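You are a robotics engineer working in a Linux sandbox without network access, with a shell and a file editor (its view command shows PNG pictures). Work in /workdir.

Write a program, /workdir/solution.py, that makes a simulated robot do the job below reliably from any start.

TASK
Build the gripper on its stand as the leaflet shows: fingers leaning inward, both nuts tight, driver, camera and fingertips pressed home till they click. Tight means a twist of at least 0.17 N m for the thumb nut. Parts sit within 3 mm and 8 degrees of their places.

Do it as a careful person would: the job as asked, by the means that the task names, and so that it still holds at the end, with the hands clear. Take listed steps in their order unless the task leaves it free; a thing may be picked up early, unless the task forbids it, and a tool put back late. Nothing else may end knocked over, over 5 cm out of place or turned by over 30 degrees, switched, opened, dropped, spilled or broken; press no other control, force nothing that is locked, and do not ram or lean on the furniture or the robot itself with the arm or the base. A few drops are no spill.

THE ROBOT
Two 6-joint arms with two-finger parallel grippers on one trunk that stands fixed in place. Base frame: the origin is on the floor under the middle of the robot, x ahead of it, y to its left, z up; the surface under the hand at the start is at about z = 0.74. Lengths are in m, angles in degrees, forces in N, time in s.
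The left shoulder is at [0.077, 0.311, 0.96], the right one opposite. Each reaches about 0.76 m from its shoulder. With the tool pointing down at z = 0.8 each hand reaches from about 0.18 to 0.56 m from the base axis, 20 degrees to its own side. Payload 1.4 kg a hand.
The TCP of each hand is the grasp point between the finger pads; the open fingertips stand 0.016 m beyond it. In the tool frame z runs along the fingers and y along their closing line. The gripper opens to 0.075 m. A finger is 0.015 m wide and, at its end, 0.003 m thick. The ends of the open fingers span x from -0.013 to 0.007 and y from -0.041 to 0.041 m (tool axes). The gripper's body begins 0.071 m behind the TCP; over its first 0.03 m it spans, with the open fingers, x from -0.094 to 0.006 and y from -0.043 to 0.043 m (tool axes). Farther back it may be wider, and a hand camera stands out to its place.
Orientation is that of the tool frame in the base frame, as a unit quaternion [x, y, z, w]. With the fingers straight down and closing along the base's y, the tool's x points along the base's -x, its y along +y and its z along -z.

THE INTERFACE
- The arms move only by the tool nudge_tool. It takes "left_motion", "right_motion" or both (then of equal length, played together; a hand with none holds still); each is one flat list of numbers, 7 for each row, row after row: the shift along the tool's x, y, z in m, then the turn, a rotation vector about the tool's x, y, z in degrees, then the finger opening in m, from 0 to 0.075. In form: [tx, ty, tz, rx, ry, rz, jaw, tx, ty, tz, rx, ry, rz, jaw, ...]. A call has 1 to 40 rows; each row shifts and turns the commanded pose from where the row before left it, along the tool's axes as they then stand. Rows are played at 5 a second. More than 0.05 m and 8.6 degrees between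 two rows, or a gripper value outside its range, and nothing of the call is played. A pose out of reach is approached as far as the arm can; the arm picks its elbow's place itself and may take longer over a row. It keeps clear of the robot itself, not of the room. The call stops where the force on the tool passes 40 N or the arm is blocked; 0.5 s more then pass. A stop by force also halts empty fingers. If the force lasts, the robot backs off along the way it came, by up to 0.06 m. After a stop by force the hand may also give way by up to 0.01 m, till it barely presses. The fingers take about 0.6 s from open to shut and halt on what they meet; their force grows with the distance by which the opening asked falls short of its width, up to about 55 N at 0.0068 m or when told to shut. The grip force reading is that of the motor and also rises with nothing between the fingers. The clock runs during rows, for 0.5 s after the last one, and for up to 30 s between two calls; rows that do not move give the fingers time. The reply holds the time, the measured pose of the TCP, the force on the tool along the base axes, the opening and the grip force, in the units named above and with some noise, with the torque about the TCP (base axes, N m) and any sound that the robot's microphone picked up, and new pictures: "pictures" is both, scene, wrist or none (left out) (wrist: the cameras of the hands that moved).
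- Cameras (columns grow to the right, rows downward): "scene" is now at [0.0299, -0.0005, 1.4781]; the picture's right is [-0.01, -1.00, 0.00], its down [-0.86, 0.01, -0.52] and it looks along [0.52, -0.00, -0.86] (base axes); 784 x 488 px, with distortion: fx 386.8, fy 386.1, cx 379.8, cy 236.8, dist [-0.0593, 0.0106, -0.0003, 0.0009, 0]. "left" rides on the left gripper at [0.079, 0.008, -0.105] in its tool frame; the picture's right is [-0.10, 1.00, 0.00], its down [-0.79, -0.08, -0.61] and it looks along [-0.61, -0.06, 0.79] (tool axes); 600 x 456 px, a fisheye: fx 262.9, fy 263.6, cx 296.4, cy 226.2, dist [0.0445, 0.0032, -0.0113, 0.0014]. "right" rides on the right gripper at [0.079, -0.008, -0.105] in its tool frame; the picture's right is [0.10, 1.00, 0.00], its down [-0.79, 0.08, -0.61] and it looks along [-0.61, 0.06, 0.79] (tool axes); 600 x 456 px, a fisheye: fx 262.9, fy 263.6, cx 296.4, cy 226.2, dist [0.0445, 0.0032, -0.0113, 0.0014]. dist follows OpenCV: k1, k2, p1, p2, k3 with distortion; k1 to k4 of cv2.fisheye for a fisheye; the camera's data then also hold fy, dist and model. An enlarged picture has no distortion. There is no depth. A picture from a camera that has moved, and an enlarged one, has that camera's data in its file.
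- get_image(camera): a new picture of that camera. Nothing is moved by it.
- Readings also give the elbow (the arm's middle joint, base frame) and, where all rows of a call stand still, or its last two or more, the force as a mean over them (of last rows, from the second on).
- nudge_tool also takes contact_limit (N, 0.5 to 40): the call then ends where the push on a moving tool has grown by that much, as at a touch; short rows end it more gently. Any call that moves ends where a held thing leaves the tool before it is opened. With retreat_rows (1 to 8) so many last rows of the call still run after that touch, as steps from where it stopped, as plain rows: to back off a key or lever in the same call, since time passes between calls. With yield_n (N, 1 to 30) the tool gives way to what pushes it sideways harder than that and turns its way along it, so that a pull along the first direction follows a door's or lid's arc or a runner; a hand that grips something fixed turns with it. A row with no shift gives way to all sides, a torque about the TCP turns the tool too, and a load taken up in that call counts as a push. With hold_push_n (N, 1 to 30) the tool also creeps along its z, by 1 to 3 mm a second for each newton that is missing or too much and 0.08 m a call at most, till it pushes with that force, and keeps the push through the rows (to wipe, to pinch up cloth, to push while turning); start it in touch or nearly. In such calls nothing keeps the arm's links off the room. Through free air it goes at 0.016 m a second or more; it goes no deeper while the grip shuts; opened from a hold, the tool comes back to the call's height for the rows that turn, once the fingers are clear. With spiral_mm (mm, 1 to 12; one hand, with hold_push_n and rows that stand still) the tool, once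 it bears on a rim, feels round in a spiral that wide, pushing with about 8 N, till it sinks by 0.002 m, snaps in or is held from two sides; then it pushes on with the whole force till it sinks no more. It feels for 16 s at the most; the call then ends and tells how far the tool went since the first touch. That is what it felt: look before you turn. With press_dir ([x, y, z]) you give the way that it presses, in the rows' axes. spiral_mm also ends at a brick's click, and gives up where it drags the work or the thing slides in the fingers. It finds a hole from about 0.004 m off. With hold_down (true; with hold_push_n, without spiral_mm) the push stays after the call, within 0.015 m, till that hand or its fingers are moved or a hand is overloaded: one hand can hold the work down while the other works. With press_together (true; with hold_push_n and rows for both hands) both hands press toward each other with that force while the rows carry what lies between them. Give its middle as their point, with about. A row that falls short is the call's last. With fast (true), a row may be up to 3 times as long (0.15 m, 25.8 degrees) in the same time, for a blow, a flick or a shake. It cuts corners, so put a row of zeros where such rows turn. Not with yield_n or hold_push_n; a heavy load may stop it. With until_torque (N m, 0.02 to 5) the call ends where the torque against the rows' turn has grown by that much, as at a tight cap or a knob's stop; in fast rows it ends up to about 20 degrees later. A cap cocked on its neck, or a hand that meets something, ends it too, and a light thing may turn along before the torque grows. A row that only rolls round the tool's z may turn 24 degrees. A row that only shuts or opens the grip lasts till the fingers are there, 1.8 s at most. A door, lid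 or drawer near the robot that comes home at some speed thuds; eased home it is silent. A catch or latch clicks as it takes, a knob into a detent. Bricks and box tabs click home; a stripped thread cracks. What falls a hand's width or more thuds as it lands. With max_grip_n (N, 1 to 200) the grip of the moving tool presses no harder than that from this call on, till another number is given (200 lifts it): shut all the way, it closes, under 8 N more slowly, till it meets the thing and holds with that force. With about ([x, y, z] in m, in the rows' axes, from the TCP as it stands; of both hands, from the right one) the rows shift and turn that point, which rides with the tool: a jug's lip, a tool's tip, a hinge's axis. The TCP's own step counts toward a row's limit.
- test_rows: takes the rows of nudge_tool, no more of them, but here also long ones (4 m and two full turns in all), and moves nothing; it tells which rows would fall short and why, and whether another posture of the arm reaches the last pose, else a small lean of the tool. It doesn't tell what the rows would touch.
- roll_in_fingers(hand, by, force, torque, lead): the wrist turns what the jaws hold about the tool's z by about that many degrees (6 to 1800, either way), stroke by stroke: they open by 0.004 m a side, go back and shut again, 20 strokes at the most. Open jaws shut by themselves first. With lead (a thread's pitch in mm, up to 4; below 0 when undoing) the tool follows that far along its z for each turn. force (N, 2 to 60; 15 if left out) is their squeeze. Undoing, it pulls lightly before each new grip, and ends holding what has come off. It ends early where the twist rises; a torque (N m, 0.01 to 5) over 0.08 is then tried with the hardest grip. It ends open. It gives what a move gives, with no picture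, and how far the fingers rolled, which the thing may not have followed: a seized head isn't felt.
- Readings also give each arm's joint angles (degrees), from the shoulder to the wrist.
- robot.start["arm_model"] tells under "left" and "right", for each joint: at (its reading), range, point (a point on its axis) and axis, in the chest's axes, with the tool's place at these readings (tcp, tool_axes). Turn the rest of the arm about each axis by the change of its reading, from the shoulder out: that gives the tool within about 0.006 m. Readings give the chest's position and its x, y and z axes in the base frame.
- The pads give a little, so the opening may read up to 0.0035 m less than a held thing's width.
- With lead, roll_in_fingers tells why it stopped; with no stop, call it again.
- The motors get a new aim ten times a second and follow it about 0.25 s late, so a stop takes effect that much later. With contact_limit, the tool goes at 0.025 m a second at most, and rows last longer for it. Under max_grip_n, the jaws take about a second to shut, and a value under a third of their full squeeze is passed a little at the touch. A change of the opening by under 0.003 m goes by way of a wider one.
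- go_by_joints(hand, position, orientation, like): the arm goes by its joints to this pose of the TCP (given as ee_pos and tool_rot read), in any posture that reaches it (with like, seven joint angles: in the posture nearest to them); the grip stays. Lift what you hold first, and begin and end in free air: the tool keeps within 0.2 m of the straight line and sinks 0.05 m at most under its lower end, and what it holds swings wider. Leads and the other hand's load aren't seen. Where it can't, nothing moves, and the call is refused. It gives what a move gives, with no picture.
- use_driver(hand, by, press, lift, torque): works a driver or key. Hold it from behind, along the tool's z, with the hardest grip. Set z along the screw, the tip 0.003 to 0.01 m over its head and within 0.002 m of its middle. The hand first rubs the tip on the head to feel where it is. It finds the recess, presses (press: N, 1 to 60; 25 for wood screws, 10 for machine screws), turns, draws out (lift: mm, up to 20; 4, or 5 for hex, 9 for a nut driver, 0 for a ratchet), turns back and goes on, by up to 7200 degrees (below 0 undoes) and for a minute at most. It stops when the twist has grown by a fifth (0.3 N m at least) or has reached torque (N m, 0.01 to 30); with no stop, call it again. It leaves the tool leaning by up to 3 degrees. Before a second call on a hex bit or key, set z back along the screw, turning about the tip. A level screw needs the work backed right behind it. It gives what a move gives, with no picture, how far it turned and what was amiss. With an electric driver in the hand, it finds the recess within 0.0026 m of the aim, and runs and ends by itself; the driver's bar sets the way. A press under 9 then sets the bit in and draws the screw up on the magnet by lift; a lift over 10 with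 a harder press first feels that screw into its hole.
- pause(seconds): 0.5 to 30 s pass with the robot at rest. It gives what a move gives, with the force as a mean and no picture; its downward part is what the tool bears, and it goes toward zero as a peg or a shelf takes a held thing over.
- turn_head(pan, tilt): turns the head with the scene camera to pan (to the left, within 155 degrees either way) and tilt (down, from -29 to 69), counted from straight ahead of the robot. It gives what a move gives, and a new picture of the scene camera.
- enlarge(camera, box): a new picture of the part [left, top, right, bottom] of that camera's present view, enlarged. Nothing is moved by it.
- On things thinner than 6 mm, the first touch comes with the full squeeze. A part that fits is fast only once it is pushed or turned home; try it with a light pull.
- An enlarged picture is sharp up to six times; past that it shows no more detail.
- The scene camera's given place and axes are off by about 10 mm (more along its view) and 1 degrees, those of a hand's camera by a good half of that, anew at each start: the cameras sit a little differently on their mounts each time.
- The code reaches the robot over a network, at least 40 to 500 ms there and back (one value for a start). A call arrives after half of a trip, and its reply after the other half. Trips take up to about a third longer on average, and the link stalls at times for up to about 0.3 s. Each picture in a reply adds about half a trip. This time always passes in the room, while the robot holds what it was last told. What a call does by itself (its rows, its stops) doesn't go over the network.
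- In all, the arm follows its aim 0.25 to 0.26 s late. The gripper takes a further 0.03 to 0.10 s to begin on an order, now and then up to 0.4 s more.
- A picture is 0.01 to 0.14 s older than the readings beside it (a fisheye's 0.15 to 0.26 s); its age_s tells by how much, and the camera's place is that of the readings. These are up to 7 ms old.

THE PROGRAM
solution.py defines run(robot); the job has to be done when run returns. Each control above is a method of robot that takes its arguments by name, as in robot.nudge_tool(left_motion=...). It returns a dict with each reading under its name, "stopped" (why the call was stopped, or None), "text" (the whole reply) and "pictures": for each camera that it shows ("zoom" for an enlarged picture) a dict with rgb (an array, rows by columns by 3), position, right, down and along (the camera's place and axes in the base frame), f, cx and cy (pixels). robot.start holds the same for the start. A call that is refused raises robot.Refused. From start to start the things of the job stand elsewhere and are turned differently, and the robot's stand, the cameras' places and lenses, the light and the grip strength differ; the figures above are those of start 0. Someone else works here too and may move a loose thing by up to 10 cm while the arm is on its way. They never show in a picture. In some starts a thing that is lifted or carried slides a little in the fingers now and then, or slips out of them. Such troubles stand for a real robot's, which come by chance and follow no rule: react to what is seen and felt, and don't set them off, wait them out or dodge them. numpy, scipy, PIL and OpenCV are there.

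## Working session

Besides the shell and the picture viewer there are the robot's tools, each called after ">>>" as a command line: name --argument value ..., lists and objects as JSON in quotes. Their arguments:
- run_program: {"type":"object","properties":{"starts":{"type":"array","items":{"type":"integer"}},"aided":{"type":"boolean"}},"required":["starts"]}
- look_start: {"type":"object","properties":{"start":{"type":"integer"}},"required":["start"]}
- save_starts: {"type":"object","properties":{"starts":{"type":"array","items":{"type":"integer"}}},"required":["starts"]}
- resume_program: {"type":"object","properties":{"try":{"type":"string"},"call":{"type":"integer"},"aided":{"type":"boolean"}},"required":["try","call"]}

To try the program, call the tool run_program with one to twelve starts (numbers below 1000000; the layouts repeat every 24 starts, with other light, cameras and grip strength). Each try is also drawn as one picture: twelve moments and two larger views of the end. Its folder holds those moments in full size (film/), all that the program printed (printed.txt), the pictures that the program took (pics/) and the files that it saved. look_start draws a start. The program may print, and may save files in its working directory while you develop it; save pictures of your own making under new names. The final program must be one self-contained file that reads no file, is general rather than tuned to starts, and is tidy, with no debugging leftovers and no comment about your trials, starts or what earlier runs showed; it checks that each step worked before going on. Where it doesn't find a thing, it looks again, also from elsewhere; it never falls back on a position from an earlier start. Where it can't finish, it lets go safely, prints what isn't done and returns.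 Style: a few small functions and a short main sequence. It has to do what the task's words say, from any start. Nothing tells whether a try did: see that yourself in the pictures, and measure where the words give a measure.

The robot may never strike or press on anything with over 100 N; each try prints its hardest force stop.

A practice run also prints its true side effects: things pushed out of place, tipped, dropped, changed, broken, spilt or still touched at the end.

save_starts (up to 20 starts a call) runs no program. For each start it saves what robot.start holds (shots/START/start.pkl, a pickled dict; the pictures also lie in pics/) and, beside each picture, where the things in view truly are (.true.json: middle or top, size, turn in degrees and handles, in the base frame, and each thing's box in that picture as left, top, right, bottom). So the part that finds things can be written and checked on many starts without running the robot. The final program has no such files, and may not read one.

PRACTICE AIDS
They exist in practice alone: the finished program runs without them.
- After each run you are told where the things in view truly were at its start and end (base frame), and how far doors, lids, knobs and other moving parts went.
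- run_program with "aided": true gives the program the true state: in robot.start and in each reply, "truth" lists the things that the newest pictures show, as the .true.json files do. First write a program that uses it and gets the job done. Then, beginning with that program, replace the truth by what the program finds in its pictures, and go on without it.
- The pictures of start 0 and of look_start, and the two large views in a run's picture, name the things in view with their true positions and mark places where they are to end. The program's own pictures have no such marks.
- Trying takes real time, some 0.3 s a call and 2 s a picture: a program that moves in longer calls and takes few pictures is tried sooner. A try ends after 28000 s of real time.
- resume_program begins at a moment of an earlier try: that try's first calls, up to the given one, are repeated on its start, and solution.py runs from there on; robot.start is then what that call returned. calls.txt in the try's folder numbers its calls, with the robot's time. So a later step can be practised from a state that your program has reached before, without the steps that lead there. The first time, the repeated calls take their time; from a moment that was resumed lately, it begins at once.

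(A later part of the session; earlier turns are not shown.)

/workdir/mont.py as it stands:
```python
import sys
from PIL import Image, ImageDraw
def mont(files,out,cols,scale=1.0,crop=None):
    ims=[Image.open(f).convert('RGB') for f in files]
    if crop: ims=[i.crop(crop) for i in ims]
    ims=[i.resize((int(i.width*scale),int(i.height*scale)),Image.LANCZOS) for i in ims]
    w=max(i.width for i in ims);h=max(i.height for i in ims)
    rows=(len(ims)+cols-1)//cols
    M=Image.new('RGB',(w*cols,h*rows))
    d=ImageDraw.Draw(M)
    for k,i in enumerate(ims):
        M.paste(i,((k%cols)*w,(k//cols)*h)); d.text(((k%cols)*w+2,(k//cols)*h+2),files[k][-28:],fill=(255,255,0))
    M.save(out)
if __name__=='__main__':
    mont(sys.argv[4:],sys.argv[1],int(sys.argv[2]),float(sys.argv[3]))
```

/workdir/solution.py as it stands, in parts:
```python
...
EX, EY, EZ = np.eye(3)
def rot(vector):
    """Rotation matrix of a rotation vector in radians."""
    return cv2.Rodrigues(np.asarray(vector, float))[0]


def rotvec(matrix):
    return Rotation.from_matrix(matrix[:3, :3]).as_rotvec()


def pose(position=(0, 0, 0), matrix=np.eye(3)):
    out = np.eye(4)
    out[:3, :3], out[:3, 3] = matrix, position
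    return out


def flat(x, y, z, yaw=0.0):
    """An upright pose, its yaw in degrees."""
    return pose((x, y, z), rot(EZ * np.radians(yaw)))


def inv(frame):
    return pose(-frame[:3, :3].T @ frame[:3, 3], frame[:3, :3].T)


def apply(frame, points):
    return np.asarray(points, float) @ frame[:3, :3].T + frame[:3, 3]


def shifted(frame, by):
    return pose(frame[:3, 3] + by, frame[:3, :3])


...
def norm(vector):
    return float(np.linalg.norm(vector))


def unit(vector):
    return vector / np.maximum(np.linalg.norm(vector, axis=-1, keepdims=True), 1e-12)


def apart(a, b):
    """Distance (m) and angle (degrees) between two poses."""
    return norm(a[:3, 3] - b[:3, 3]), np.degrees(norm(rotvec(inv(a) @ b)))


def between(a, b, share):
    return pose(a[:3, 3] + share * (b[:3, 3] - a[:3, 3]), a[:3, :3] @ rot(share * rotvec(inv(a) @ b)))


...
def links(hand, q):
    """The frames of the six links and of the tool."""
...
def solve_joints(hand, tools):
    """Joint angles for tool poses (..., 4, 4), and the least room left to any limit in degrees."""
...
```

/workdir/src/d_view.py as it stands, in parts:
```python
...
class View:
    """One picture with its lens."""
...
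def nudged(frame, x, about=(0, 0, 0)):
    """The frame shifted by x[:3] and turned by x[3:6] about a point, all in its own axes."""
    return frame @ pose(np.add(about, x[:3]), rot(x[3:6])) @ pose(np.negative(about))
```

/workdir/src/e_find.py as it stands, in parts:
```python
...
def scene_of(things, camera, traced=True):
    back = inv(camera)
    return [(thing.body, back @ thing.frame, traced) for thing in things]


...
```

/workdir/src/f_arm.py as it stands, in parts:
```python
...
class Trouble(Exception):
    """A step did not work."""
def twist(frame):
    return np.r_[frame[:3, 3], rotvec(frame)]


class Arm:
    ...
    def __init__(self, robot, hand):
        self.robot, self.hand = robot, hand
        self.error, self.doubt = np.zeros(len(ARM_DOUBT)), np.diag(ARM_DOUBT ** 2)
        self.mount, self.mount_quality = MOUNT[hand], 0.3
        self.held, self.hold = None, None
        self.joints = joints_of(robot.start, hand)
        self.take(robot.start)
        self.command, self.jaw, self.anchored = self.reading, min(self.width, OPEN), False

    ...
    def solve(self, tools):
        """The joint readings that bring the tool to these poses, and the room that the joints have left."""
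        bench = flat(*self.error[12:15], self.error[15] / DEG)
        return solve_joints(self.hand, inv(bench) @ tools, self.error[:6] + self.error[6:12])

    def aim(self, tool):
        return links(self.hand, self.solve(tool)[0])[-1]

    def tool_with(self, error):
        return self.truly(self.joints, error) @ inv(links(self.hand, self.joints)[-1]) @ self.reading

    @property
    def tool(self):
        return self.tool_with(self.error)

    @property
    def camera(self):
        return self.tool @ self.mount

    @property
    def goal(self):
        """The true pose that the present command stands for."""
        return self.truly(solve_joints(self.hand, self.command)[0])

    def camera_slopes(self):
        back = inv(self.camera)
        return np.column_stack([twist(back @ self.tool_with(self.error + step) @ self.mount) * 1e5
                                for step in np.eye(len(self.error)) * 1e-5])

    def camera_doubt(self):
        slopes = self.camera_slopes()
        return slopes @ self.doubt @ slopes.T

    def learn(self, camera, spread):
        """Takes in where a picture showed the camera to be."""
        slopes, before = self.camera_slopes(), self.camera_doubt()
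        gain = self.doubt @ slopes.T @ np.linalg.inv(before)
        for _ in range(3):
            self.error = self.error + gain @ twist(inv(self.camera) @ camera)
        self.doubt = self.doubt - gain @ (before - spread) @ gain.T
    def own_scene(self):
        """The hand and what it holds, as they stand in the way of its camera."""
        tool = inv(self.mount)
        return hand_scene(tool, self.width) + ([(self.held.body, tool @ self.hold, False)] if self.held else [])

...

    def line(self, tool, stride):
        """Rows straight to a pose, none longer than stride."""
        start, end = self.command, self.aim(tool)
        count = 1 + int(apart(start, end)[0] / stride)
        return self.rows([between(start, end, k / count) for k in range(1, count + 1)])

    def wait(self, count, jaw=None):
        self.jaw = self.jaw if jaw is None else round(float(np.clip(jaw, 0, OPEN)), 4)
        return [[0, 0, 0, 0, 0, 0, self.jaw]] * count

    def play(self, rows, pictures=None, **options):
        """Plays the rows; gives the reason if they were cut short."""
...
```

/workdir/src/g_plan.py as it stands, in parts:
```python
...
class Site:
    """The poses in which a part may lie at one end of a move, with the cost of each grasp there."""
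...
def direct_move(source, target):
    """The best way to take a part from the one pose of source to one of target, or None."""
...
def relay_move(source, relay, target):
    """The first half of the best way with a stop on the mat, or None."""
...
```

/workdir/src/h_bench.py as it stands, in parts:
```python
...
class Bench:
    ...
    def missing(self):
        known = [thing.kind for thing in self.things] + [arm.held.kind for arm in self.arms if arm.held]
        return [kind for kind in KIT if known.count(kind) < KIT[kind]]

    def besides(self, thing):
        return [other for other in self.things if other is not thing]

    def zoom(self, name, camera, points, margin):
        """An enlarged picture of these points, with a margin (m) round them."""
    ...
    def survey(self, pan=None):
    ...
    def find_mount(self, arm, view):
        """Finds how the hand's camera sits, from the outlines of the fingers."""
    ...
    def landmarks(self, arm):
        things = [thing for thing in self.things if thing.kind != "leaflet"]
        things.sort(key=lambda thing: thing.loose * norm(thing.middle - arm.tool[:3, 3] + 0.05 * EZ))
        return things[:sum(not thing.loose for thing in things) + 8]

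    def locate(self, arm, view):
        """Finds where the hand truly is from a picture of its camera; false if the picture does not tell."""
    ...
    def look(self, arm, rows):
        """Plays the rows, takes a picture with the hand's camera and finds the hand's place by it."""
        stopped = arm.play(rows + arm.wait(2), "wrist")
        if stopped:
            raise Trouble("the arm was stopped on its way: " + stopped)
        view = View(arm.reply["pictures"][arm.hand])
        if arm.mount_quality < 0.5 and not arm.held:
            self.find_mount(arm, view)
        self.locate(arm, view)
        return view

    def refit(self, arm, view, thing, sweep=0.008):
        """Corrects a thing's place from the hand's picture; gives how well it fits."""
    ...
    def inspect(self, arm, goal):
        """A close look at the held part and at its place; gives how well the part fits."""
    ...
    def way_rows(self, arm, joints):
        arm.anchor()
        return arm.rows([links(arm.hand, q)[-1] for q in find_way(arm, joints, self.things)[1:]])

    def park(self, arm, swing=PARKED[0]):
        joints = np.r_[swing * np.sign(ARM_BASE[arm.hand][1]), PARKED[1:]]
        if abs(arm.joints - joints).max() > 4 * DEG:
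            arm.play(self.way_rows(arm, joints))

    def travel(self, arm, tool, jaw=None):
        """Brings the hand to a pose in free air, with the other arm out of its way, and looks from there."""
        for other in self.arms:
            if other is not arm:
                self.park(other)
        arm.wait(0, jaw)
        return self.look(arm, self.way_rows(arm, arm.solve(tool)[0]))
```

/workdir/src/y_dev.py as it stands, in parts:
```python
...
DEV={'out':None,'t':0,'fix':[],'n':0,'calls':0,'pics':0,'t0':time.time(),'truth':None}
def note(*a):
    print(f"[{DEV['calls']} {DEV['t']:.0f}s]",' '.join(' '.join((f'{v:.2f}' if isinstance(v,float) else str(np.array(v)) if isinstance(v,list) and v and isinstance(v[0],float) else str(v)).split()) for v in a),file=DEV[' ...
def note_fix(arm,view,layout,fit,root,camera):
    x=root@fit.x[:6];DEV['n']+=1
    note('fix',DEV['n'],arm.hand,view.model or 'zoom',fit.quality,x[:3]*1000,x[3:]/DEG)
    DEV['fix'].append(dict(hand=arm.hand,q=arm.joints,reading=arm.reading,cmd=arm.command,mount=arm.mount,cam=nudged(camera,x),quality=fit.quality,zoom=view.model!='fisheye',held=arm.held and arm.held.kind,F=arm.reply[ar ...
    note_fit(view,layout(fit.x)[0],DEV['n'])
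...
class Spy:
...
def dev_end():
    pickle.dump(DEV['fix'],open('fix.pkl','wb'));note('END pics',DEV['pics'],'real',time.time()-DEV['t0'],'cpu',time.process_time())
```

```bash
cd /workdir && python - <<'E'
s=open('src/f_arm.py').read()
old=s[s.index("    def line(self"):s.index("    def wait(")]
new='''    @property
    def lag(self):
        """How far each joint trails its command."""
        return solve_joints(self.hand, self.command)[0] - solve_joints(self.hand, self.reading)[0]

    def line(self, tool, stride, lag=0.0):
        """Rows straight to a pose, none longer than stride, for joints that trail by lag."""
        start, end = self.command, links(self.hand, self.solve(tool)[0] + lag)[-1]
        count = 1 + int(apart(start, end)[0] / stride)
        return self.rows([between(start, end, k / count) for k in range(1, count + 1)])

    def rise(self, height, stride):
        count = 1 + int(abs(height) / stride)
        return self.rows([shifted(self.command, self.up * height * k / count) for k in range(1, count + 1)])

    @property
    def up(self):
        """The true vertical as the motors reckon it."""
        return unit(self.aim(shifted(self.goal, EZ * MM))[:3, 3] - self.aim(self.goal)[:3, 3])

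'''
s=s.replace(old,new)
s=s.replace("self.held, self.hold = None, None","self.held, self.hold, self.hold_doubt = None, None, None")
open('src/f_arm.py','w').write(s)
s=open('src/h_bench.py').read()
s=s.replace("if arm.mount_quality < 0.5 and not arm.held:","if arm.mount_quality < 0.8 and not arm.held:")
s=s.replace("        return self.look(arm, self.way_rows(arm, arm.solve(tool)[0]))","        return self.look(arm, self.way_rows(arm, arm.solve(shifted(tool, EZ * 0.012))[0]) + arm.line(tool, 0.007))")
open('src/h_bench.py','w').write(s)
E
cat > src/i_work.py <<'E'


# ---------------------------------------------------------------- taking and placing parts

HOLD_DOUBT = np.r_[1.5 * MM, 0.4 * MM, 1.5 * MM, 0.6 * DEG, 2.5 * DEG, 0.6 * DEG]


def alike(kind, frame):
    return [frame @ flat(0, 0, 0, yaw) for yaw in range(0, 360, PERIOD[kind] or 15)]


def source_site(bench, thing):
    return Site(bench.arms, GRASPS[thing.kind], [thing.frame], bench.besides(thing), 0.016, 0.045, 0.4)


def relay_site(bench, thing):
    """Free spots on the mat, in all turns."""
    free = cv2.distanceTransform(bench.mat.astype(np.uint8), cv2.DIST_L2, 5) * CELL
    spots = GROUND[::16, ::16][free[::16, ::16] > thing.body.radius + 0.02]
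    spots = [spot for spot in spots if 0.26 < spot[0] < 0.52 and norm(spot - bench.stand.frame[:3, 3]) < 0.42
             and all(other.body.gap(apply(inv(other.frame), [spot]), 1) > thing.body.radius + 0.03 for other in bench.things)]
    frames = [flat(*spot, yaw) @ pose(-thing.body.middle * (1, 1, 0))
              for spot in spots for yaw in range(0, 360 if PERIOD[thing.kind] else 1, 30)]
    return Site(bench.arms, GRASPS[thing.kind], frames, bench.besides(thing), 0.016, 0.045, 0.4)


def choose(bench, kind, goal, entry):
    """The part to take next for a place, its move, and whether that move ends at the place."""
    options = []
    for thing in [thing for thing in bench.things if thing.loose and thing.kind == kind]:
        source = source_site(bench, thing)
        target = Site(bench.arms, GRASPS[kind], alike(kind, goal), bench.besides(thing), 0.006, entry + 0.03)
        move = direct_move(source, target)
        options.append((move.cost if move else np.inf, thing, move, source, target))
    options.sort(key=lambda option: option[0])
    if options and options[0][2]:
        return options[0][1], options[0][2], True
    for _, thing, _, source, target in options:
        move = relay_move(source, relay_site(bench, thing), target)
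        if move:
            return thing, move, False
    raise Trouble(f"no {kind} is within reach")


def pick(bench, thing, move):
    arm, grasp = move.arm, move.grasp
    above = thing.body.corners[:, 2].max() - grasp.point[2] + 0.022
    view = bench.travel(arm, shifted(thing.frame @ grasp.tool, EZ * above), grasp.width + 0.016)
    if bench.refit(arm, view, thing) < 0.5:
        bench.things.remove(thing)
        raise Trouble(f"the {thing.kind} is not where it was")
    tool = thing.frame @ grasp.tool
    note_off("pick 0", arm.tool @ inv(grasp.tool), thing.frame, arm)  #DEV
    arm.play(arm.line(shifted(tool, EZ * (above - 0.013)), 0.007, arm.lag) + arm.wait(1))
    note_off("pick 1", arm.tool @ inv(grasp.tool), thing.frame, arm)  #DEV
    view = bench.look(arm, arm.line(tool, 0.005, arm.lag))
    bench.refit(arm, view, thing)
    note_off("pick 2", arm.tool @ inv(grasp.tool), thing.frame, arm)  #DEV
    arm.play(arm.wait(1, 0.0), max_grip_n=200)
    note("width", arm.width * 1000, grasp.width * 1000, arm.reply[arm.hand + "_gripper_force"])  #DEV
    if abs(arm.width - grasp.width + MM) > 4 * MM:
        arm.play(arm.wait(1, grasp.width + 0.016) + arm.rise(above, 0.01))
        raise Trouble(f"the grip missed the {thing.kind}")
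    off = twist(pose(-PAD) @ inv(arm.tool) @ thing.frame @ grasp.tool @ pose(PAD)) * (1, 0, 1, 0, 1, 0)
    arm.held, arm.hold, arm.hold_doubt = thing, nudged(np.eye(4), off, PAD) @ inv(grasp.tool), HOLD_DOUBT
    bench.things.remove(thing)
    arm.play(arm.rise(0.03, 0.012))


def release(bench, arm, frame):
    thing, arm.held = arm.held, None
    thing.frame = frame
    bench.things.append(thing)
    top = apply(frame, thing.body.corners)[:, 2].max()
    rows = arm.wait(1, arm.width + 0.007) + arm.rise(top - arm.goal[2, 3] + 0.028, 0.008)
    arm.play(rows + arm.wait(2), "wrist")
    view = View(arm.reply["pictures"][arm.hand])
    bench.locate(arm, view)
    note_seat(bench, arm, thing)  #DEV
    return view


def put(bench, arm, goal, entry, clicks):
    def tool(height):
        return shifted(goal, EZ * height) @ inv(arm.hold)

    bench.travel(arm, tool(entry + 0.017))
    bench.inspect(arm, goal)
    note_off("put 0", arm.tool @ arm.hold, goal, arm)  #DEV
    arm.play(arm.line(tool(entry + 0.008), 0.004, arm.lag) + arm.wait(2))
    note_off("put 1", arm.tool @ arm.hold, goal, arm)  #DEV
    bench.inspect(arm, goal)
    note_off("put 1", arm.tool @ arm.hold, goal, arm)  #DEV
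    arm.play(arm.line(tool(entry + 0.003), 0.002, arm.lag) + arm.wait(1))
    note_off("put 2", arm.tool @ arm.hold, goal, arm)  #DEV
    lag = arm.lag
    arm.play(arm.line(tool(entry - 0.002), 0.001, lag) + arm.line(tool(-0.006), 0.003, lag), contact_limit=6)
    note_off("put 3", arm.tool @ arm.hold, goal, arm)  #DEV
    bench.inspect(arm, goal)
    note_off("put 3", arm.tool @ arm.hold, goal, arm)  #DEV
    if clicks:
        arm.play(arm.rise(-0.016, 0.0015), contact_limit=22)
        note_off("put 4", arm.tool @ arm.hold, goal, arm)  #DEV
    arm.play(arm.rise(arm.reading[2, 3] - arm.command[2, 3], 0.005))
    note_off("put 5", arm.tool @ arm.hold, goal, arm)  #DEV
    release(bench, arm, goal)
E
cat >> src/y_dev.py <<'E'
def note_off(name,frame,goal,arm):
    a=arm.joints[0];R=rot(EZ*-a)
    note(name,R@(frame-goal)[:3,3]*1000,R@rotvec(frame@inv(goal))/DEG,'lag',arm.lag/DEG,'F',np.array(arm.reply[arm.hand+'_ft_force']),'w',arm.width*1000)
def note_seat(bench,arm,thing):
    camera,root=arm.camera,np.linalg.cholesky(arm.camera_doubt())
    view=bench.zoom(arm.hand,camera,apply(thing.frame,thing.body.corners),max(.012,.05-thing.body.radius))
    things=[t for t in bench.landmarks(arm) if t is not thing]
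    def layout(x):
        c=nudged(camera,root@x[:6]);return [[(thing.body,inv(c)@nudged(thing.frame,x[6:]),True)]+scene_of(things,c)+arm.own_scene()]
    fit=Fit([view],layout,np.r_[[1]*6,[.002]*3,[2*DEG]*3],2*MM*view.focal[0]/.16)
    note_fix(arm,view,layout,fit,root,camera)
    if fit.quality: note('SEAT',thing.kind,float(fit.agree[0][fit.traces[0].owner==0].mean()),fit.x[6:9]*1000,fit.x[9:]/DEG)
E
cat > src/z_main.py <<'E'


# ---------------------------------------------------------------- the job

# Part, its place on the stand (mm and degrees), the height at which it first meets the others, and whether it clicks.
STEPS = [("driver", (-37, 0, 25.6, 0), 9.3, True), ("motor", (0, 0, 25.6, 0), 12.4, False),
         ("channel", (0, 0, 70.1, 0), 36, False), ("pinion", (0, 0, 75.2, 0), 15, False),
         ("slider", (35.1, 0, 75.2, 0), 10.6, False), ("slider", (-35.1, 0, 75.2, 180), 10.6, False),
         ("cover", (0, 0, 85.7, 0), 24.4, False),
         ("nut", (66, 0, 93.6, 0), 12.4, False), ("nut", (-66, 0, 93.6, 0), 12.4, False),
         ("finger", (35.1, 0, 93.6, 0), 16.4, False), ("finger", (-35.1, 0, 93.6, 180), 16.4, False),
         ("fingertip", (23.1, 0, 147.6, 0), 13.5, True), ("fingertip", (-23.1, 0, 147.6, 0), 13.5, True),
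         ("camera", (0, -46, 44, 0), 9, True)]


def run(robot):
    robot = Spy(robot)  #DEV
    bench = Bench(robot)
    for arm in bench.arms:
        bench.find_mount(arm, bench.lenses[arm.hand])
    bench.survey()
    for arm in bench.arms:
        if bench.stand:
            bench.locate(arm, bench.lenses[arm.hand])
        bench.park(arm)
    bench.survey()
    note("missing", bench.missing())  #DEV
    try:
        for kind, (x, y, z, yaw), entry, clicks in STEPS[:7]:
            goal = bench.stand.frame @ flat(x * MM, y * MM, z * MM, yaw)
            for _ in range(3):
                try:
                    thing, move, final = choose(bench, kind, goal, entry * MM)
                    note("=====", kind, final, move.arm.hand, move.grasp.pitch, move.grasp.point * 1000, move.grasp.width * 1000, move.cost)  #DEV
                    pick(bench, thing, move)
                    put(bench, move.arm, move.frame, entry * MM * final, clicks and final)
                    if final:
                        thing.loose = False
                        break
                except Trouble as trouble:
                    note("TROUBLE", trouble)  #DEV
                    for arm in bench.arms:
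                        bench.park(arm)
                    bench.survey()
    except Exception:
        note(traceback.format_exc())
    dev_end()  #DEV
E
cat > mk.sh <<'E'
#!/bin/bash
cd /workdir
if [ "$1" = final ]; then cat $(ls src/[a-z]_*.py | grep -v y_dev) | grep -v '#DEV$' > solution.py; else cat src/[a-z]_*.py > solution.py; fi
python -c "import ast;ast.parse(open('solution.py').read())"; wc -l solution.py
E
chmod +x mk.sh; ./mk.sh
```

```text
1346 solution.py
```

>>> run_program --starts '[2,3,7,9]' --aided true

```text
start 2: the program ran to its end; ended at 325 s after 144 calls; force stops 1, the hardest at 44 N; side effects: none; picture: runs/011_start2/film.png
truly, at the start (base frame, m): gear motor middle [0.519, 0.202, 0.772], turned 170.0 degrees; guide channel middle [0.311, 0.321, 0.748], turned 92.0 degrees; pinion middle [0.332, -0.038, 0.751], turned 96.0 degrees; slotted cover middle [0.341, -0.331, 0.744], turned -157.0 degrees; toothed slider middle [0.439, 0.163, 0.757], turned -2.0 degrees; gripper finger middle [0.36, -0.162, 0.774], turned -119.0 degrees; toothed slider middle [0.489, 0.426, 0.757], turned 137.0 degrees; gripper finger middle [0.384, -0.458, 0.774], turned 160.0 degrees; motor driver middle [0.568, 0.137, 0.756], turned -145.0 degrees; thumb nut middle [0.383, 0.022, 0.747], turned -120.0 degrees; rubber fingertip middle [0.503, -0.23, 0.753], turned 109.0 degrees; thumb nut middle [0.464, -0.186, 0.747], turned -163.0 degrees; rubber fingertip middle [0.491, -0.331, 0.753], turned -54.0 degrees; palm camera middle [0.608, 0.262, 0.754], turned -154.0 degrees
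truly, at the end (base frame, m): gear motor middle [0.485, 0.001, 0.798], turned 83.0 degrees; guide channel middle [0.401, 0.086, 0.782], turned 161.0 degrees; pinion middle [0.485, 0.001, 0.825], turned -87.0 degrees; slotted cover middle [0.485, 0.0, 0.834], turned -90.0 degrees; toothed slider middle [0.593, 0.052, 0.757], turned -171.0 degrees; gripper finger middle [0.36, -0.162, 0.774], turned -119.0 degrees; toothed slider middle [0.465, 0.025, 0.816], turned 79.0 degrees; gripper finger middle [0.384, -0.458, 0.774], turned 160.0 degrees; motor driver middle [0.488, 0.037, 0.787], turned -90.0 degrees; thumb nut middle [0.379, 0.038, 0.752], turned -162.0 degrees; rubber fingertip middle [0.503, -0.23, 0.753], turned 109.0 degrees; thumb nut middle [0.464, -0.186, 0.747], turned -163.0 degrees; rubber fingertip middle [0.491, -0.331, 0.753], turned -54.0 degrees; palm camera middle [0.608, 0.262, 0.754], turned -154.0 degrees; leaflet middle [0.718, -0.04, 0.873], turned -92.0 degrees

start 3: the program ran to its end; ended at 333 s after 145 calls; force stops 2, the hardest at 86 N; side effects: none; picture: runs/011_start3/film.png
truly, at the start (base frame, m): gear motor middle [0.606, 0.063, 0.772], turned -32.0 degrees; guide channel middle [0.358, 0.288, 0.748], turned 128.0 degrees; pinion middle [0.588, -0.254, 0.751], turned 10.0 degrees; slotted cover middle [0.314, -0.319, 0.744], turned 70.0 degrees; toothed slider middle [0.483, 0.087, 0.757], turned -76.0 degrees; gripper finger middle [0.412, -0.392, 0.774], turned -149.0 degrees; toothed slider middle [0.49, 0.368, 0.757], turned -171.0 degrees; gripper finger middle [0.404, -0.247, 0.774], turned -37.0 degrees; motor driver middle [0.343, 0.151, 0.756], turned -64.0 degrees; thumb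 nut middle [0.369, 0.063, 0.747], turned -174.0 degrees; rubber fingertip middle [0.382, -0.063, 0.753], turned 163.0 degrees; thumb nut middle [0.504, -0.343, 0.747], turned 64.0 degrees; rubber fingertip middle [0.347, -0.468, 0.753], turned 94.0 degrees; palm camera middle [0.501, 0.207, 0.754], turned 147.0 degrees
truly, at the end (base frame, m): gear motor middle [0.482, -0.087, 0.801], turned -98.0 degrees; guide channel middle [0.417, 0.307, 0.748], turned 95.0 degrees; slotted cover middle [0.487, -0.1, 0.847], turned 89.0 degrees; toothed slider middle [0.489, -0.107, 0.784], turned -118.0 degrees; toothed slider middle [0.374, -0.053, 0.748], turned 88.0 degrees; gripper finger middle [0.404, -0.247, 0.774], turned -37.0 degrees; motor driver middle [0.485, -0.063, 0.783], turned -90.0 degrees; thumb nut middle [0.369, 0.063, 0.747], turned -174.0 degrees; rubber fingertip middle [0.365, -0.061, 0.747], turned -84.0 degrees; thumb nut middle [0.504, -0.343, 0.747], turned 64.0 degrees; palm camera middle [0.501, 0.207, 0.754], turned 147.0 degrees; leaflet middle [0.75, -0.072, 0.873], turned -92.0 degrees

start 7: the program ran to its end; ended at 226 s after 137 calls; force stops 0; side effects: none; picture: runs/011_start7/film.png
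truly, at the start (base frame, m): gear motor middle [0.553, -0.027, 0.772], turned -155.0 degrees; guide channel middle [0.283, 0.405, 0.748], turned -65.0 degrees; pinion middle [0.584, 0.165, 0.751], turned 81.0 degrees; slotted cover middle [0.378, -0.437, 0.744], turned -50.0 degrees; toothed slider middle [0.253, 0.031, 0.757], turned 73.0 degrees; gripper finger middle [0.282, -0.217, 0.774], turned 76.0 degrees; toothed slider middle [0.417, 0.349, 0.757], turned -159.0 degrees; gripper finger middle [0.334, -0.256, 0.774], turned 144.0 degrees; motor driver middle [0.321, 0.155, 0.756], turned -131.0 degrees; thumb nut middle [0.322, 0.023, 0.747], turned -102.0 degrees; rubber fingertip middle [0.236, -0.097, 0.753], turned 76.0 degrees; thumb nut middle [0.415, 0.09, 0.747], turned -67.0 degrees; rubber fingertip middle [0.298, -0.076, 0.753], turned 180.0 degrees; palm camera middle [0.39, 0.142, 0.754], turned -144.0 degrees
truly, at the end (base frame, m): gear motor middle [0.553, -0.027, 0.772], turned -155.0 degrees; guide channel middle [0.435, -0.05, 0.818], turned 90.0 degrees; pinion middle [0.438, -0.051, 0.826], turned -22.0 degrees; slotted cover middle [0.438, -0.054, 0.852], turned 85.0 degrees; toothed slider middle [0.436, -0.033, 0.833], turned 90.0 degrees; gripper finger middle [0.282, -0.217, 0.774], turned 76.0 degrees; toothed slider middle [0.435, -0.07, 0.838], turned -90.0 degrees; gripper finger middle [0.334, -0.256, 0.774], turned 144.0 degrees; motor driver middle [0.435, -0.013, 0.783], turned 90.0 degrees; thumb nut middle [0.322, 0.023, 0.747], turned -102.0 degrees; rubber fingertip middle [0.236, -0.097, 0.753], turned 76.0 degrees; thumb nut middle [0.415, 0.09, 0.747], turned -67.0 degrees; rubber fingertip middle [0.298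, -0.076, 0.753], turned 180.0 degrees; palm camera middle [0.39, 0.142, 0.754], turned -144.0 degrees; leaflet middle [0.715, -0.179, 0.873], turned -85.0 degrees

start 9: the program ran to its end; ended at 246 s after 137 calls; force stops 0; side effects: none; picture: runs/011_start9/film.png
truly, at the start (base frame, m): gear motor middle [0.564, 0.199, 0.772], turned -116.0 degrees; guide channel middle [0.32, 0.366, 0.748], turned -8.0 degrees; pinion middle [0.599, -0.051, 0.751], turned 91.0 degrees; slotted cover middle [0.416, -0.454, 0.744], turned -73.0 degrees; toothed slider middle [0.323, 0.177, 0.757], turned 158.0 degrees; gripper finger middle [0.525, -0.114, 0.774], turned -61.0 degrees; toothed slider middle [0.323, 0.079, 0.757], turned -88.0 degrees; gripper finger middle [0.285, -0.361, 0.774], turned -146.0 degrees; motor driver middle [0.331, 0.265, 0.756], turned -94.0 degrees; thumb nut middle [0.256, -0.204, 0.747], turned -7.0 degrees; rubber fingertip middle [0.372, -0.257, 0.753], turned 99.0 degrees; thumb nut middle [0.394, 0.058, 0.747], turned -1.0 degrees; rubber fingertip middle [0.504, -0.247, 0.753], turned 61.0 degrees; palm camera middle [0.313, -0.116, 0.754], turned -130.0 degrees
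truly, at the end (base frame, m): gear motor middle [0.435, -0.1, 0.798], turned 166.0 degrees; guide channel middle [0.435, -0.1, 0.818], turned -90.0 degrees; pinion middle [0.599, -0.051, 0.751], turned 91.0 degrees; slotted cover middle [0.435, -0.1, 0.83], turned 90.0 degrees; toothed slider middle [0.435, -0.085, 0.833], turned 90.0 degrees; gripper finger middle [0.525, -0.114, 0.774], turned -61.0 degrees; toothed slider middle [0.435, -0.115, 0.833], turned -90.0 degrees; motor driver middle [0.436, -0.063, 0.787], turned 90.0 degrees; thumb nut middle [0.256, -0.204, 0.747], turned -7.0 degrees; rubber fingertip middle [0.372, -0.257, 0.753], turned 99.0 degrees; thumb nut middle [0.394, 0.058, 0.747], turned -1.0 degrees; rubber fingertip middle [0.504, -0.247, 0.753], turned 61.0 degrees; palm camera middle [0.313, -0.116, 0.754], turned -130.0 degrees; leaflet middle [0.74, -0.171, 0.873], turned -93.0 degrees
```

```bash
cd /workdir && cut -c1-230 runs/011_start9/out.txt | grep -v "search" | head -130
```

```text
[0 0s] mount left [-4.84 -2.25 -0.87] [0.04 0.18 0.1 ] 0.92
[0 0s] mount right [ 1.86 0.07 -10.68] [ 0.08 -0.14 -0.12] 0.84
[2 0s] stand 0.76 0.82
[20 0s] fix 1 left fisheye 0.77 [ 7.83 11.48 7.61] [3.07 1.29 2.1 ]
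[22 15s] fix 2 right fisheye 0.69 [-3.77 15.08 6.08] [ 4.2 1.42 -2. ]
[26 18s] missing []
[26 18s] ===== driver True left 10 [ 0. 0. 20.] 40.00 0.13
[27 22s] fix 3 left fisheye 0.76 [-6.82 -1.02 -3.16] [ 0.36 0.15 -0.01]
[27 22s] refit driver [0.04 0.07 0.01] 0.17 [0.86 0.86]
[27 22s] pick 0 [ 4.23 -5.49 38.01] [-0.85 0.41 -0.59] lag [-0.13 0.49 0.11 -0.78 0.49 -0.7 ] F [-0.5 0.4 2.7] w 56.00
[28 24s] pick 1 [-0.36 -1.02 21.62] [-0.31 -0.13 0.06] lag [-0.14 0.62 -0.13 -0.57 0.82 -0.65] F [-0.8 -0.8 2.4] w 56.00
[29 26s] fix 4 left fisheye 0.75 [-0.49 -0.31 -0.27] [ 0.06 -0.03 -0.24]
[29 26s] refit driver [0.04 0.11 0.09] 0.11 [0.81 0.81]
[29 26s] pick 2 [ 1.18 0. -1.5 ] [ 0.19 -0.07 0.08] lag [-0.08 0.19 0.13 -0.56 0.59 -0.53] F [-1.9 0.5 2.7] w 56.00
[30 28s] width 39.20 40.00 49.80
[32 36s] fix 5 left fisheye 0.80 [ 0.93 -4.38 -1.85] [ 0.35 -0.27 -0.17]
[33 36s] fix 6 left zoom 0.70 [-0.04 0.02 0.06] [ 0.03 0.02 -0. ]
[33 36s] held 0.70 [ 0.1 0.09 -0.57] [-0.1 -0.32 0.13]
[33 36s] put 0 [-6.07 6.36 25.74] [0.41 0.6 0.26] lag [ 0. 0.4 -0.39 -0.43 -0.33 0.5 ] F [-5.3 4.1 -0.2] w 39.20
[34 39s] put 1 [ 2.72 1.2 16.54] [ 0.14 -0.5 -0.17] lag [-0.09 0.21 -0.2 0.02 -0.44 0.22] F [-7.6 7.9 -1.1] w 39.20
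[35 39s] fix 7 left zoom 0.45 [ 0.05 -0.21 -1.13] [-0.01 0.19 -0.26]
[35 39s] held 0.68 [ 0.13 -0.08 -0.13] [0.16 0.19 0.24]
[35 39s] put 1 [ 2.19 2.3 17.28] [ 0.13 -0.25 -0.12] lag [-0.09 0.21 -0.2 0.02 -0.44 0.22] F [-7.6 7.9 -1.1] w 39.20
[36 40s] put 2 [-2.76 0.85 10.68] [ 0.22 0.65 -0.27] lag [-0.11 0. -0.18 -0.5 -0.62 -0.09] F [-2. 1.6 -0.7] w 39.20
[37 42s] >> nudge_tool ["stopped in row 3 (left hand): the force on the tool changed by as much as was asked; the commanded pose now lies on the row's line, as far along as th"]
[37 42s] put 3 [-0.87 0.4 10.96] [ 0.01 0.19 -0.25] lag [-0.15 -0.03 0.09 -0.97 -0.6 -0.38] F [ 5.9 -5.4 1.5] w 39.20
[38 42s] fix 8 left zoom 0.49 [ 0.55 -0.12 -0.22] [0.19 0.08 0.1 ]
[38 42s] held 0.70 [ 0.11 0.06 -0.03] [-0.27 0.33 -0.03]
[38 42s] put 3 [-0.74 1.65 10.72] [ 0.66 0.28 -0.17] lag [-0.15 -0.03 0.09 -0.97 -0.6 -0.38] F [ 5.9 -5.4 1.5] w 39.20
[39 44s] put 4 [-1.7 0.67 7.54] [ 0.66 0.04 -0.17] lag [-0.06 1.49 0.02 -2.18 -0.62 -0.27] F [ 4.4 -3.7 15.6] w 39.20
[40 46s] put 5 [ 2.31 0.75 11.75] [ 0.68 -0.67 -0.21] lag [-0.07 0.79 -0.57 -0.2 -0.64 -0.33] F [-9.2 9.4 -0.2] w 39.20
[41 48s] fix 9 left fisheye 0.72 [ 1.42 -0.72 -1.08] [-0.28 0.04 0.14]
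[42 48s] fix 10 left zoom 0.33 [-0.04 -0.09 0.09] [0.01 0.01 0.03]
[42 48s] SEAT driver 0.46 [0.34 0.17 0.48] [ 0.46 -0.48 0.81]
[42 48s] ===== motor True left 18 [ 0. 0. 28.] 32.00 0.14
[44 54s] fix 11 left fisheye 0.78 [-1.38 1.32 -1.08] [-0.05 -0.52 -0.07]
[44 54s] refit motor [-0. -0. -0.02] -1.12 [0.86 0.86]
[44 54s] pick 0 [-0.78 -6.37 62.62] [-0.68 0.01 0.26] lag [-0.06 0.35 0.01 -0.55 0.4 -0.33] F [-4.3 1.4 1.4] w 47.60
[45 56s] pick 1 [-0.01 -1.92 43.87] [-0.47 -0.06 0.54] lag [-0.02 0.34 -0.2 -0.31 0.7 0.36] F [1.2 0. 3.1] w 47.60
[46 59s] fix 12 left fisheye 0.82 [-0.44 0.44 -0.3 ] [ 0.08 -0.02 -0.23]
[46 59s] refit motor [ 0.03 -0. -0.02] -0.73 [0.85 0.85]
[46 59s] pick 2 [ 0.85 -1.14 0.91] [-0.08 -0.25 1.14] lag [ 0.11 0.5 -0.38 -0.01 0.48 0.69] F [-1.4 0.7 2.7] w 47.60
[47 60s] width 31.10 32.00 50.10
[49 65s] fix 13 left fisheye 0.70 [ 1.41 -4.27 -0.08] [ 0.59 -0.17 0. ]
[50 65s] fix 14 left zoom 0.66 [-0.01 0.12 0.05] [-0. 0.01 -0. ]
[50 65s] held 0.76 [ 0.07 0.04 -0.75] [-0.24 -0.08 0.08]
[50 65s] put 0 [-7.37 5.24 19.85] [0.76 1.73 0.44] lag [-0.1 -0.86 0.72 -1.18 -0.2 0.36] F [-0.1 -0.3 -4. ] w 31.10
[51 67s] put 1 [ 0.63 -0.26 20.78] [ 0.23 -0.11 -0.17] lag [ 0. -0.94 0.91 -1.22 -0.4 0.23] F [ 10.6 -10.3 -2.3] w 31.10
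[52 67s] fix 15 left zoom 0.44 [-0.11 -0.35 0.37] [-0.06 0.19 -0.26]
[52 67s] held 0.79 [-0.07 0. 0.03] [-0.03 -0.17 -0.01]
[52 67s] put 1 [ 0.63 -0.26 20.78] [ 0.23 -0.11 -0.17] lag [ 0. -0.94 0.91 -1.22 -0.4 0.23] F [ 10.6 -10.3 -2.3] w 31.10
[53 69s] put 2 [-0.57 0.23 15.61] [ 0.07 -0.15 0.08] lag [-0. -0.32 -0.33 -0.49 -0.5 0.27] F [ 10.5 -10.8 -1.3] w 31.10
[54 70s] >> nudge_tool ["stopped in row 5 (left hand): the force on the tool changed by as much as was asked; the commanded pose now lies on the row's line, as far along as th"]
[54 70s] put 3 [-1.97 0.24 11.97] [0.03 0.08 0.13] lag [-0.02 0.53 -0.77 -0.97 -0.55 0.36] F [ 5.7 -6.3 -2.3] w 31.10
[55 70s] fix 16 left zoom 0.67 [ 0.75 -0.77 0.32] [-0.01 -0.04 -0.01]
[55 70s] held 0.76 [-0.02 -0. -0.03] [ 0.03 -0.15 0.06]
[55 70s] put 3 [-1.66 0.83 11.22] [-0.08 -0.04 0.03] lag [-0.02 0.53 -0.77 -0.97 -0.55 0.36] F [ 5.7 -6.3 -2.3] w 31.10
[56 72s] put 5 [-1.58 0.9 11.33] [-0.08 -0.04 0.03] lag [-0.03 0.5 -0.69 -1.02 -0.55 0.35] F [ 1.5 -3. -3.3] w 31.10
[57 74s] fix 17 left fisheye 0.70 [ 0.05 -0.97 -1.79] [0.07 0.09 0.05]
[58 74s] fix 18 left zoom 0.45 [-0.23 0.06 -0.18] [ 0. -0.01 0.06]
[58 74s] SEAT motor 0.75 [0.1 0.78 0.99] [ 0.03 0.16 -0.78]
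[58 74s] ===== channel True left 32 [-18. 0. 11.] 55.70 1.92
[60 80s] fix 19 left fisheye 0.63 [-1.38 1.36 -0.99] [-0.24 -0.74 -0.5 ]
[60 80s] refit channel [0.1 3.17 0.54] 0.00 [0.5 0.67]
[60 80s] pick 0 [-2.87 -4.6 29.75] [-0.28 0.12 -0.74] lag [-0.17 0.42 -0.22 -0.58 -0.29 -0.64] F [-0.3 0.4 1.1] w 72.10
[61 82s] pick 1 [ 0.42 -1.63 13.88] [-0.42 0.22 0.1 ] lag [-0.06 0.36 0.06 -0.96 0.05 -0.24] F [ 0.1 -2.2 3.9] w 72.10
[62 83s] fix 20 left fisheye 0.74 [-2.12 0.99 -0.49] [-0.32 -0.07 -0.17]
[62 83s] refit channel [-0.06 -0.08 0.04] -0.14 [0.79 0.79]
[62 83s] pick 2 [ 0.06 -3.17 1.04] [-0.59 -0.13 0.19] lag [ 0.02 0.05 0.29 -0.89 0.29 0.01] F [ 0.5 -0.1 3.9] w 72.10
[63 85s] width 55.60 55.70 49.90
[65 91s] fix 21 left fisheye 0.80 [ 1.28 -4.15 -0.92] [ 0.24 -0.19 -0.17]
[66 91s] fix 22 left zoom 0.85 [-0.08 -0.02 0.08] [0.02 0.01 0. ]
[66 91s] held 0.86 [ 0.37 0.03 -0.54] [0.09 0.29 0.74]
[66 91s] put 0 [-3.41 5.6 44.31] [0.98 1.65 0.03] lag [ 0.17 -0.62 1.07 -1.5 -0.29 0.75] F [ 3.5 -3.4 -0.4] w 55.60
[67 93s] put 1 [-0.75 2.81 39.81] [ 0.7 0.14 -0.13] lag [ 0.08 -0.7 0.33 -1.04 -0.83 0.21] F [ 9.9 -9.4 -1.6] w 55.60
[68 93s] fix 23 left zoom 0.63 [ 0.69 -0.25 -0.89] [-0.08 -0.05 -0. ]
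[68 93s] held 0.85 [ 0. -0.02 -0.03] [-0.09 -0.18 0.04]
[68 93s] put 1 [-0.87 3.79 40.01] [ 0.57 -0.09 -0.17] lag [ 0.08 -0.7 0.33 -1.04 -0.83 0.21] F [ 9.9 -9.4 -1.6] w 55.60
[69 94s] put 2 [-0.88 1.27 39.95] [ 0.05 -0.18 -0.49] lag [-0.08 -0.31 -0.19 -1. -0.6 -0.46] F [-2.1 2.4 -4.3] w 55.60
[70 95s] >> nudge_tool ["stopped in row 2 (left hand): the force on the tool changed by as much as was asked; the commanded pose now lies on the row's line, as far along as th"]
[70 95s] put 3 [-0.83 0.76 39.22] [ 0.18 -0.1 -0.65] lag [-0.14 -0.03 0.69 -2.35 -0.48 -1.24] F [-0.9 1.7 -1.1] w 55.60
[71 95s] fix 24 left zoom 0.83 [ 0.34 -0.55 -0.09] [ 0.02 0.2 -0.12]
[71 95s] held 0.86 [0. 0. 0.04] [ 0.16 0.01 -0.09]
[71 95s] put 3 [-0.47 1.45 38.69] [ 0.03 0.08 -0.44] lag [-0.14 -0.03 0.69 -2.35 -0.48 -1.24] F [-0.9 1.7 -1.1] w 55.60
[72 96s] put 5 [-0.48 1.43 38.6 ] [ 0.03 0.07 -0.44] lag [-0.14 -0.03 0.67 -2.33 -0.48 -1.24] F [-1.2 0.3 -1.7] w 55.60
[73 98s] fix 25 left fisheye 0.79 [-0.2 0.46 0.64] [ 0.14 -0.2 0.01]
[74 98s] fix 26 left zoom 0.79 [0.04 0.16 0.09] [ 0.05 -0.01 -0. ]
[74 98s] SEAT channel 0.76 [0.39 0.02 0.53] [ 0.02 -0.09 0.08]
[74 98s] ===== pinion True right 25 [ 0. 0. 19.] 13.10 3.17
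[77 113s] fix 27 right fisheye 0.44 [-12.55 -0.11 -9.11] [2.03 0.52 0.3 ]
[77 113s] refit pinion [ 0.07 0.18 -0. ] -1.38 [0.27 0.24]
[77 113s] TROUBLE the pinion is not where it was
[80 121s] ===== pinion True right 25 [ 0. 0. 19.] 13.10 3.17
[81 129s] fix 28 right fisheye 0.41 [-11.19 -0.9 -6.64] [2.18 0.95 0.09]
[81 129s] refit pinion [-6.72 3.1 -0.02] -0.37 [0.23 0.29]
[81 129s] TROUBLE the pinion is not where it was
[84 136s] ===== pinion True right 25 [ 0. 0. 19.] 13.10 3.17
[85 144s] fix 29 right fisheye 0.38 [-10.76 -0.25 -2.04] [3.46 1.34 0.23]
[85 144s] refit pinion [-10.26 0.19 -0.03] -0.92 [0.26 0.31]
[85 144s] TROUBLE the pinion is not where it was
[88 152s] ===== slider True right 10 [ 0. 0. 23.] 12.00 0.00
[89 159s] fix 30 right fisheye 0.68 [-13.39 10.9 7.87] [ 0.84 -1.18 -1.62]
[89 159s] refit slider [ 0.04 0.21 -0.01] 0.20 [0.78 0.78]
[89 159s] pick 0 [ -6.78 -14.44 37.89] [-0.3 2.22 0.67] lag [-0.55 0.48 -0.31 -0.38 -0.55 0.06] F [-0.5 -0.2 2. ] w 28.00
[90 163s] pick 1 [-0.04 -0.94 20.83] [-0.03 0.13 -0.25] lag [-0.41 0.34 -0.12 -0.66 -0.46 -0.03] F [2.1 0.6 2.3] w 28.00
[91 165s] fix 31 right fisheye 0.66 [-1.21 0.15 2.81] [ 0.13 -0.59 -0.03]
[91 165s] refit slider [ 0.02 -0.05 -0.01] 0.07 [0.71 0.71]
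[91 165s] pick 2 [ 0.13 -3.62 -0.65] [-0.31 -0.01 -0.6 ] lag [-0.42 0.66 -0.43 -0.36 -0.32 -0.13] F [ 0.2 -2.4 2.4] w 28.00
[92 166s] width 11.20 12.00 49.70
[94 171s] fix 32 right fisheye 0.66 [ 0.29 2.7 -0.15] [0.02 0.05 0.06]
[95 171s] fix 33 right zoom 0.73 [ 0.02 -0.74 0.16] [-0.15 -0. -0. ]
[95 171s] held 0.81 [-0.05 0.25 -0.09] [-0.18 -0.05 -0.42]
[95 171s] put 0 [-1.66 4.8 31.23] [ 0.31 -0.31 0.26] lag [-0.38 0.78 -1.09 -0.16 0.14 -0.66] F [-0.8 -0.7 2.6] w 11.20
[96 173s] put 1 [ 0.71 0.25 19.09] [ 0.23 -0.11 0.14] lag [-0.3 0.76 -0.96 -0.17 -0.12 -0.49] F [-1.3 -0.3 2.1] w 11.20
[97 173s] fix 34 right zoom 0.55 [ 0.54 -0.48 0.03] [-0.03 0.08 -0.26]
[97 173s] held 0.81 [-0.02 -0.01 0.03] [ 0.03 -0.02 0.03]
[97 173s] put 1 [ 0.7 0.9 18.74] [ 0.06 -0.09 0.33] lag [-0.3 0.76 -0.96 -0.17 -0.12 -0.49] F [-1.3 -0.3 2.1] w 11.20
[98 175s] put 2 [-0.03 0.37 13.7 ] [-0.04 -0.06 0.32] lag [-0.38 0.83 -1.02 -0.1 -0.11 -0.23] F [-0.2 0.5 1.8] w 10.90
[99 178s] >> nudge_tool ["stopped in row 11 (right hand): the force on the tool changed by as much as was asked; the commanded pose now lies on the row's line, as far along as "]
[99 178s] put 3 [ 0.13 0.18 -0.34] [-0.07 0.08 0.2 ] lag [-0.45 0.62 -0.96 -0.05 -0.04 -0.09] F [-3.9 -0.5 1.6] w 10.90
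[100 178s] fix 35 right zoom 0.69 [-0.36 0.16 -0.34] [0.02 0.35 0.12]
[100 178s] held 0.80 [ 0.02 0. -0.09] [ 0.08 -0.19 0.08]
[100 178s] put 3 [0.19 0.85 0.04] [ 0.11 -0.14 0.28] lag [-0.45 0.62 -0.96 -0.05 -0.04 -0.09] F [-3.9 -0.5 1.6] w 10.90
[101 179s] put 5 [0.2 0.86 0.14] [ 0.11 -0.14 0.28] lag [-0.45 0.63 -0.94 -0.07 -0.04 -0.09] F [-3.3 -1.2 0.8] w 10.90
[102 182s] fix 36 right fisheye 0.64 [-0.51 -0.52 0.99] [0.37 0.06 0.02]
[103 182s] fix 37 right zoom 0.66 [ 0.55 -0.23 -0.2 ] [-0.11 -0.12 -0.06]
[103 182s] SEAT slider 0.86 [-0.78 -0.04 -0.15] [0.33 0.1 0.32]
[103 182s] ===== slider True left 18 [ 0. 0. 23.] 12.00 0.14
[106 191s] fix 38 left fisheye 0.81 [1.22 0.92 1.04] [-0.17 -0.03 -0.16]
[106 191s] refit slider [-0.04 -0.05 0.08] -0.18 [0.83 0.83]
```

```bash
cd /workdir && rm -f tmp/m.png; R=runs/011_start9; python mont.py tmp/m.png 3 0.85 $R/f7.jpg $R/f10.jpg $R/f15.jpg $R/f18.jpg $R/f27.jpg $R/f34.jpg; python -c "
import cv2;print(cv2.imread('$R/f7.jpg').shape,cv2.imread('tmp/m.png').shape)"
```

```text
(600, 600, 3) (1020, 1530, 3)
```

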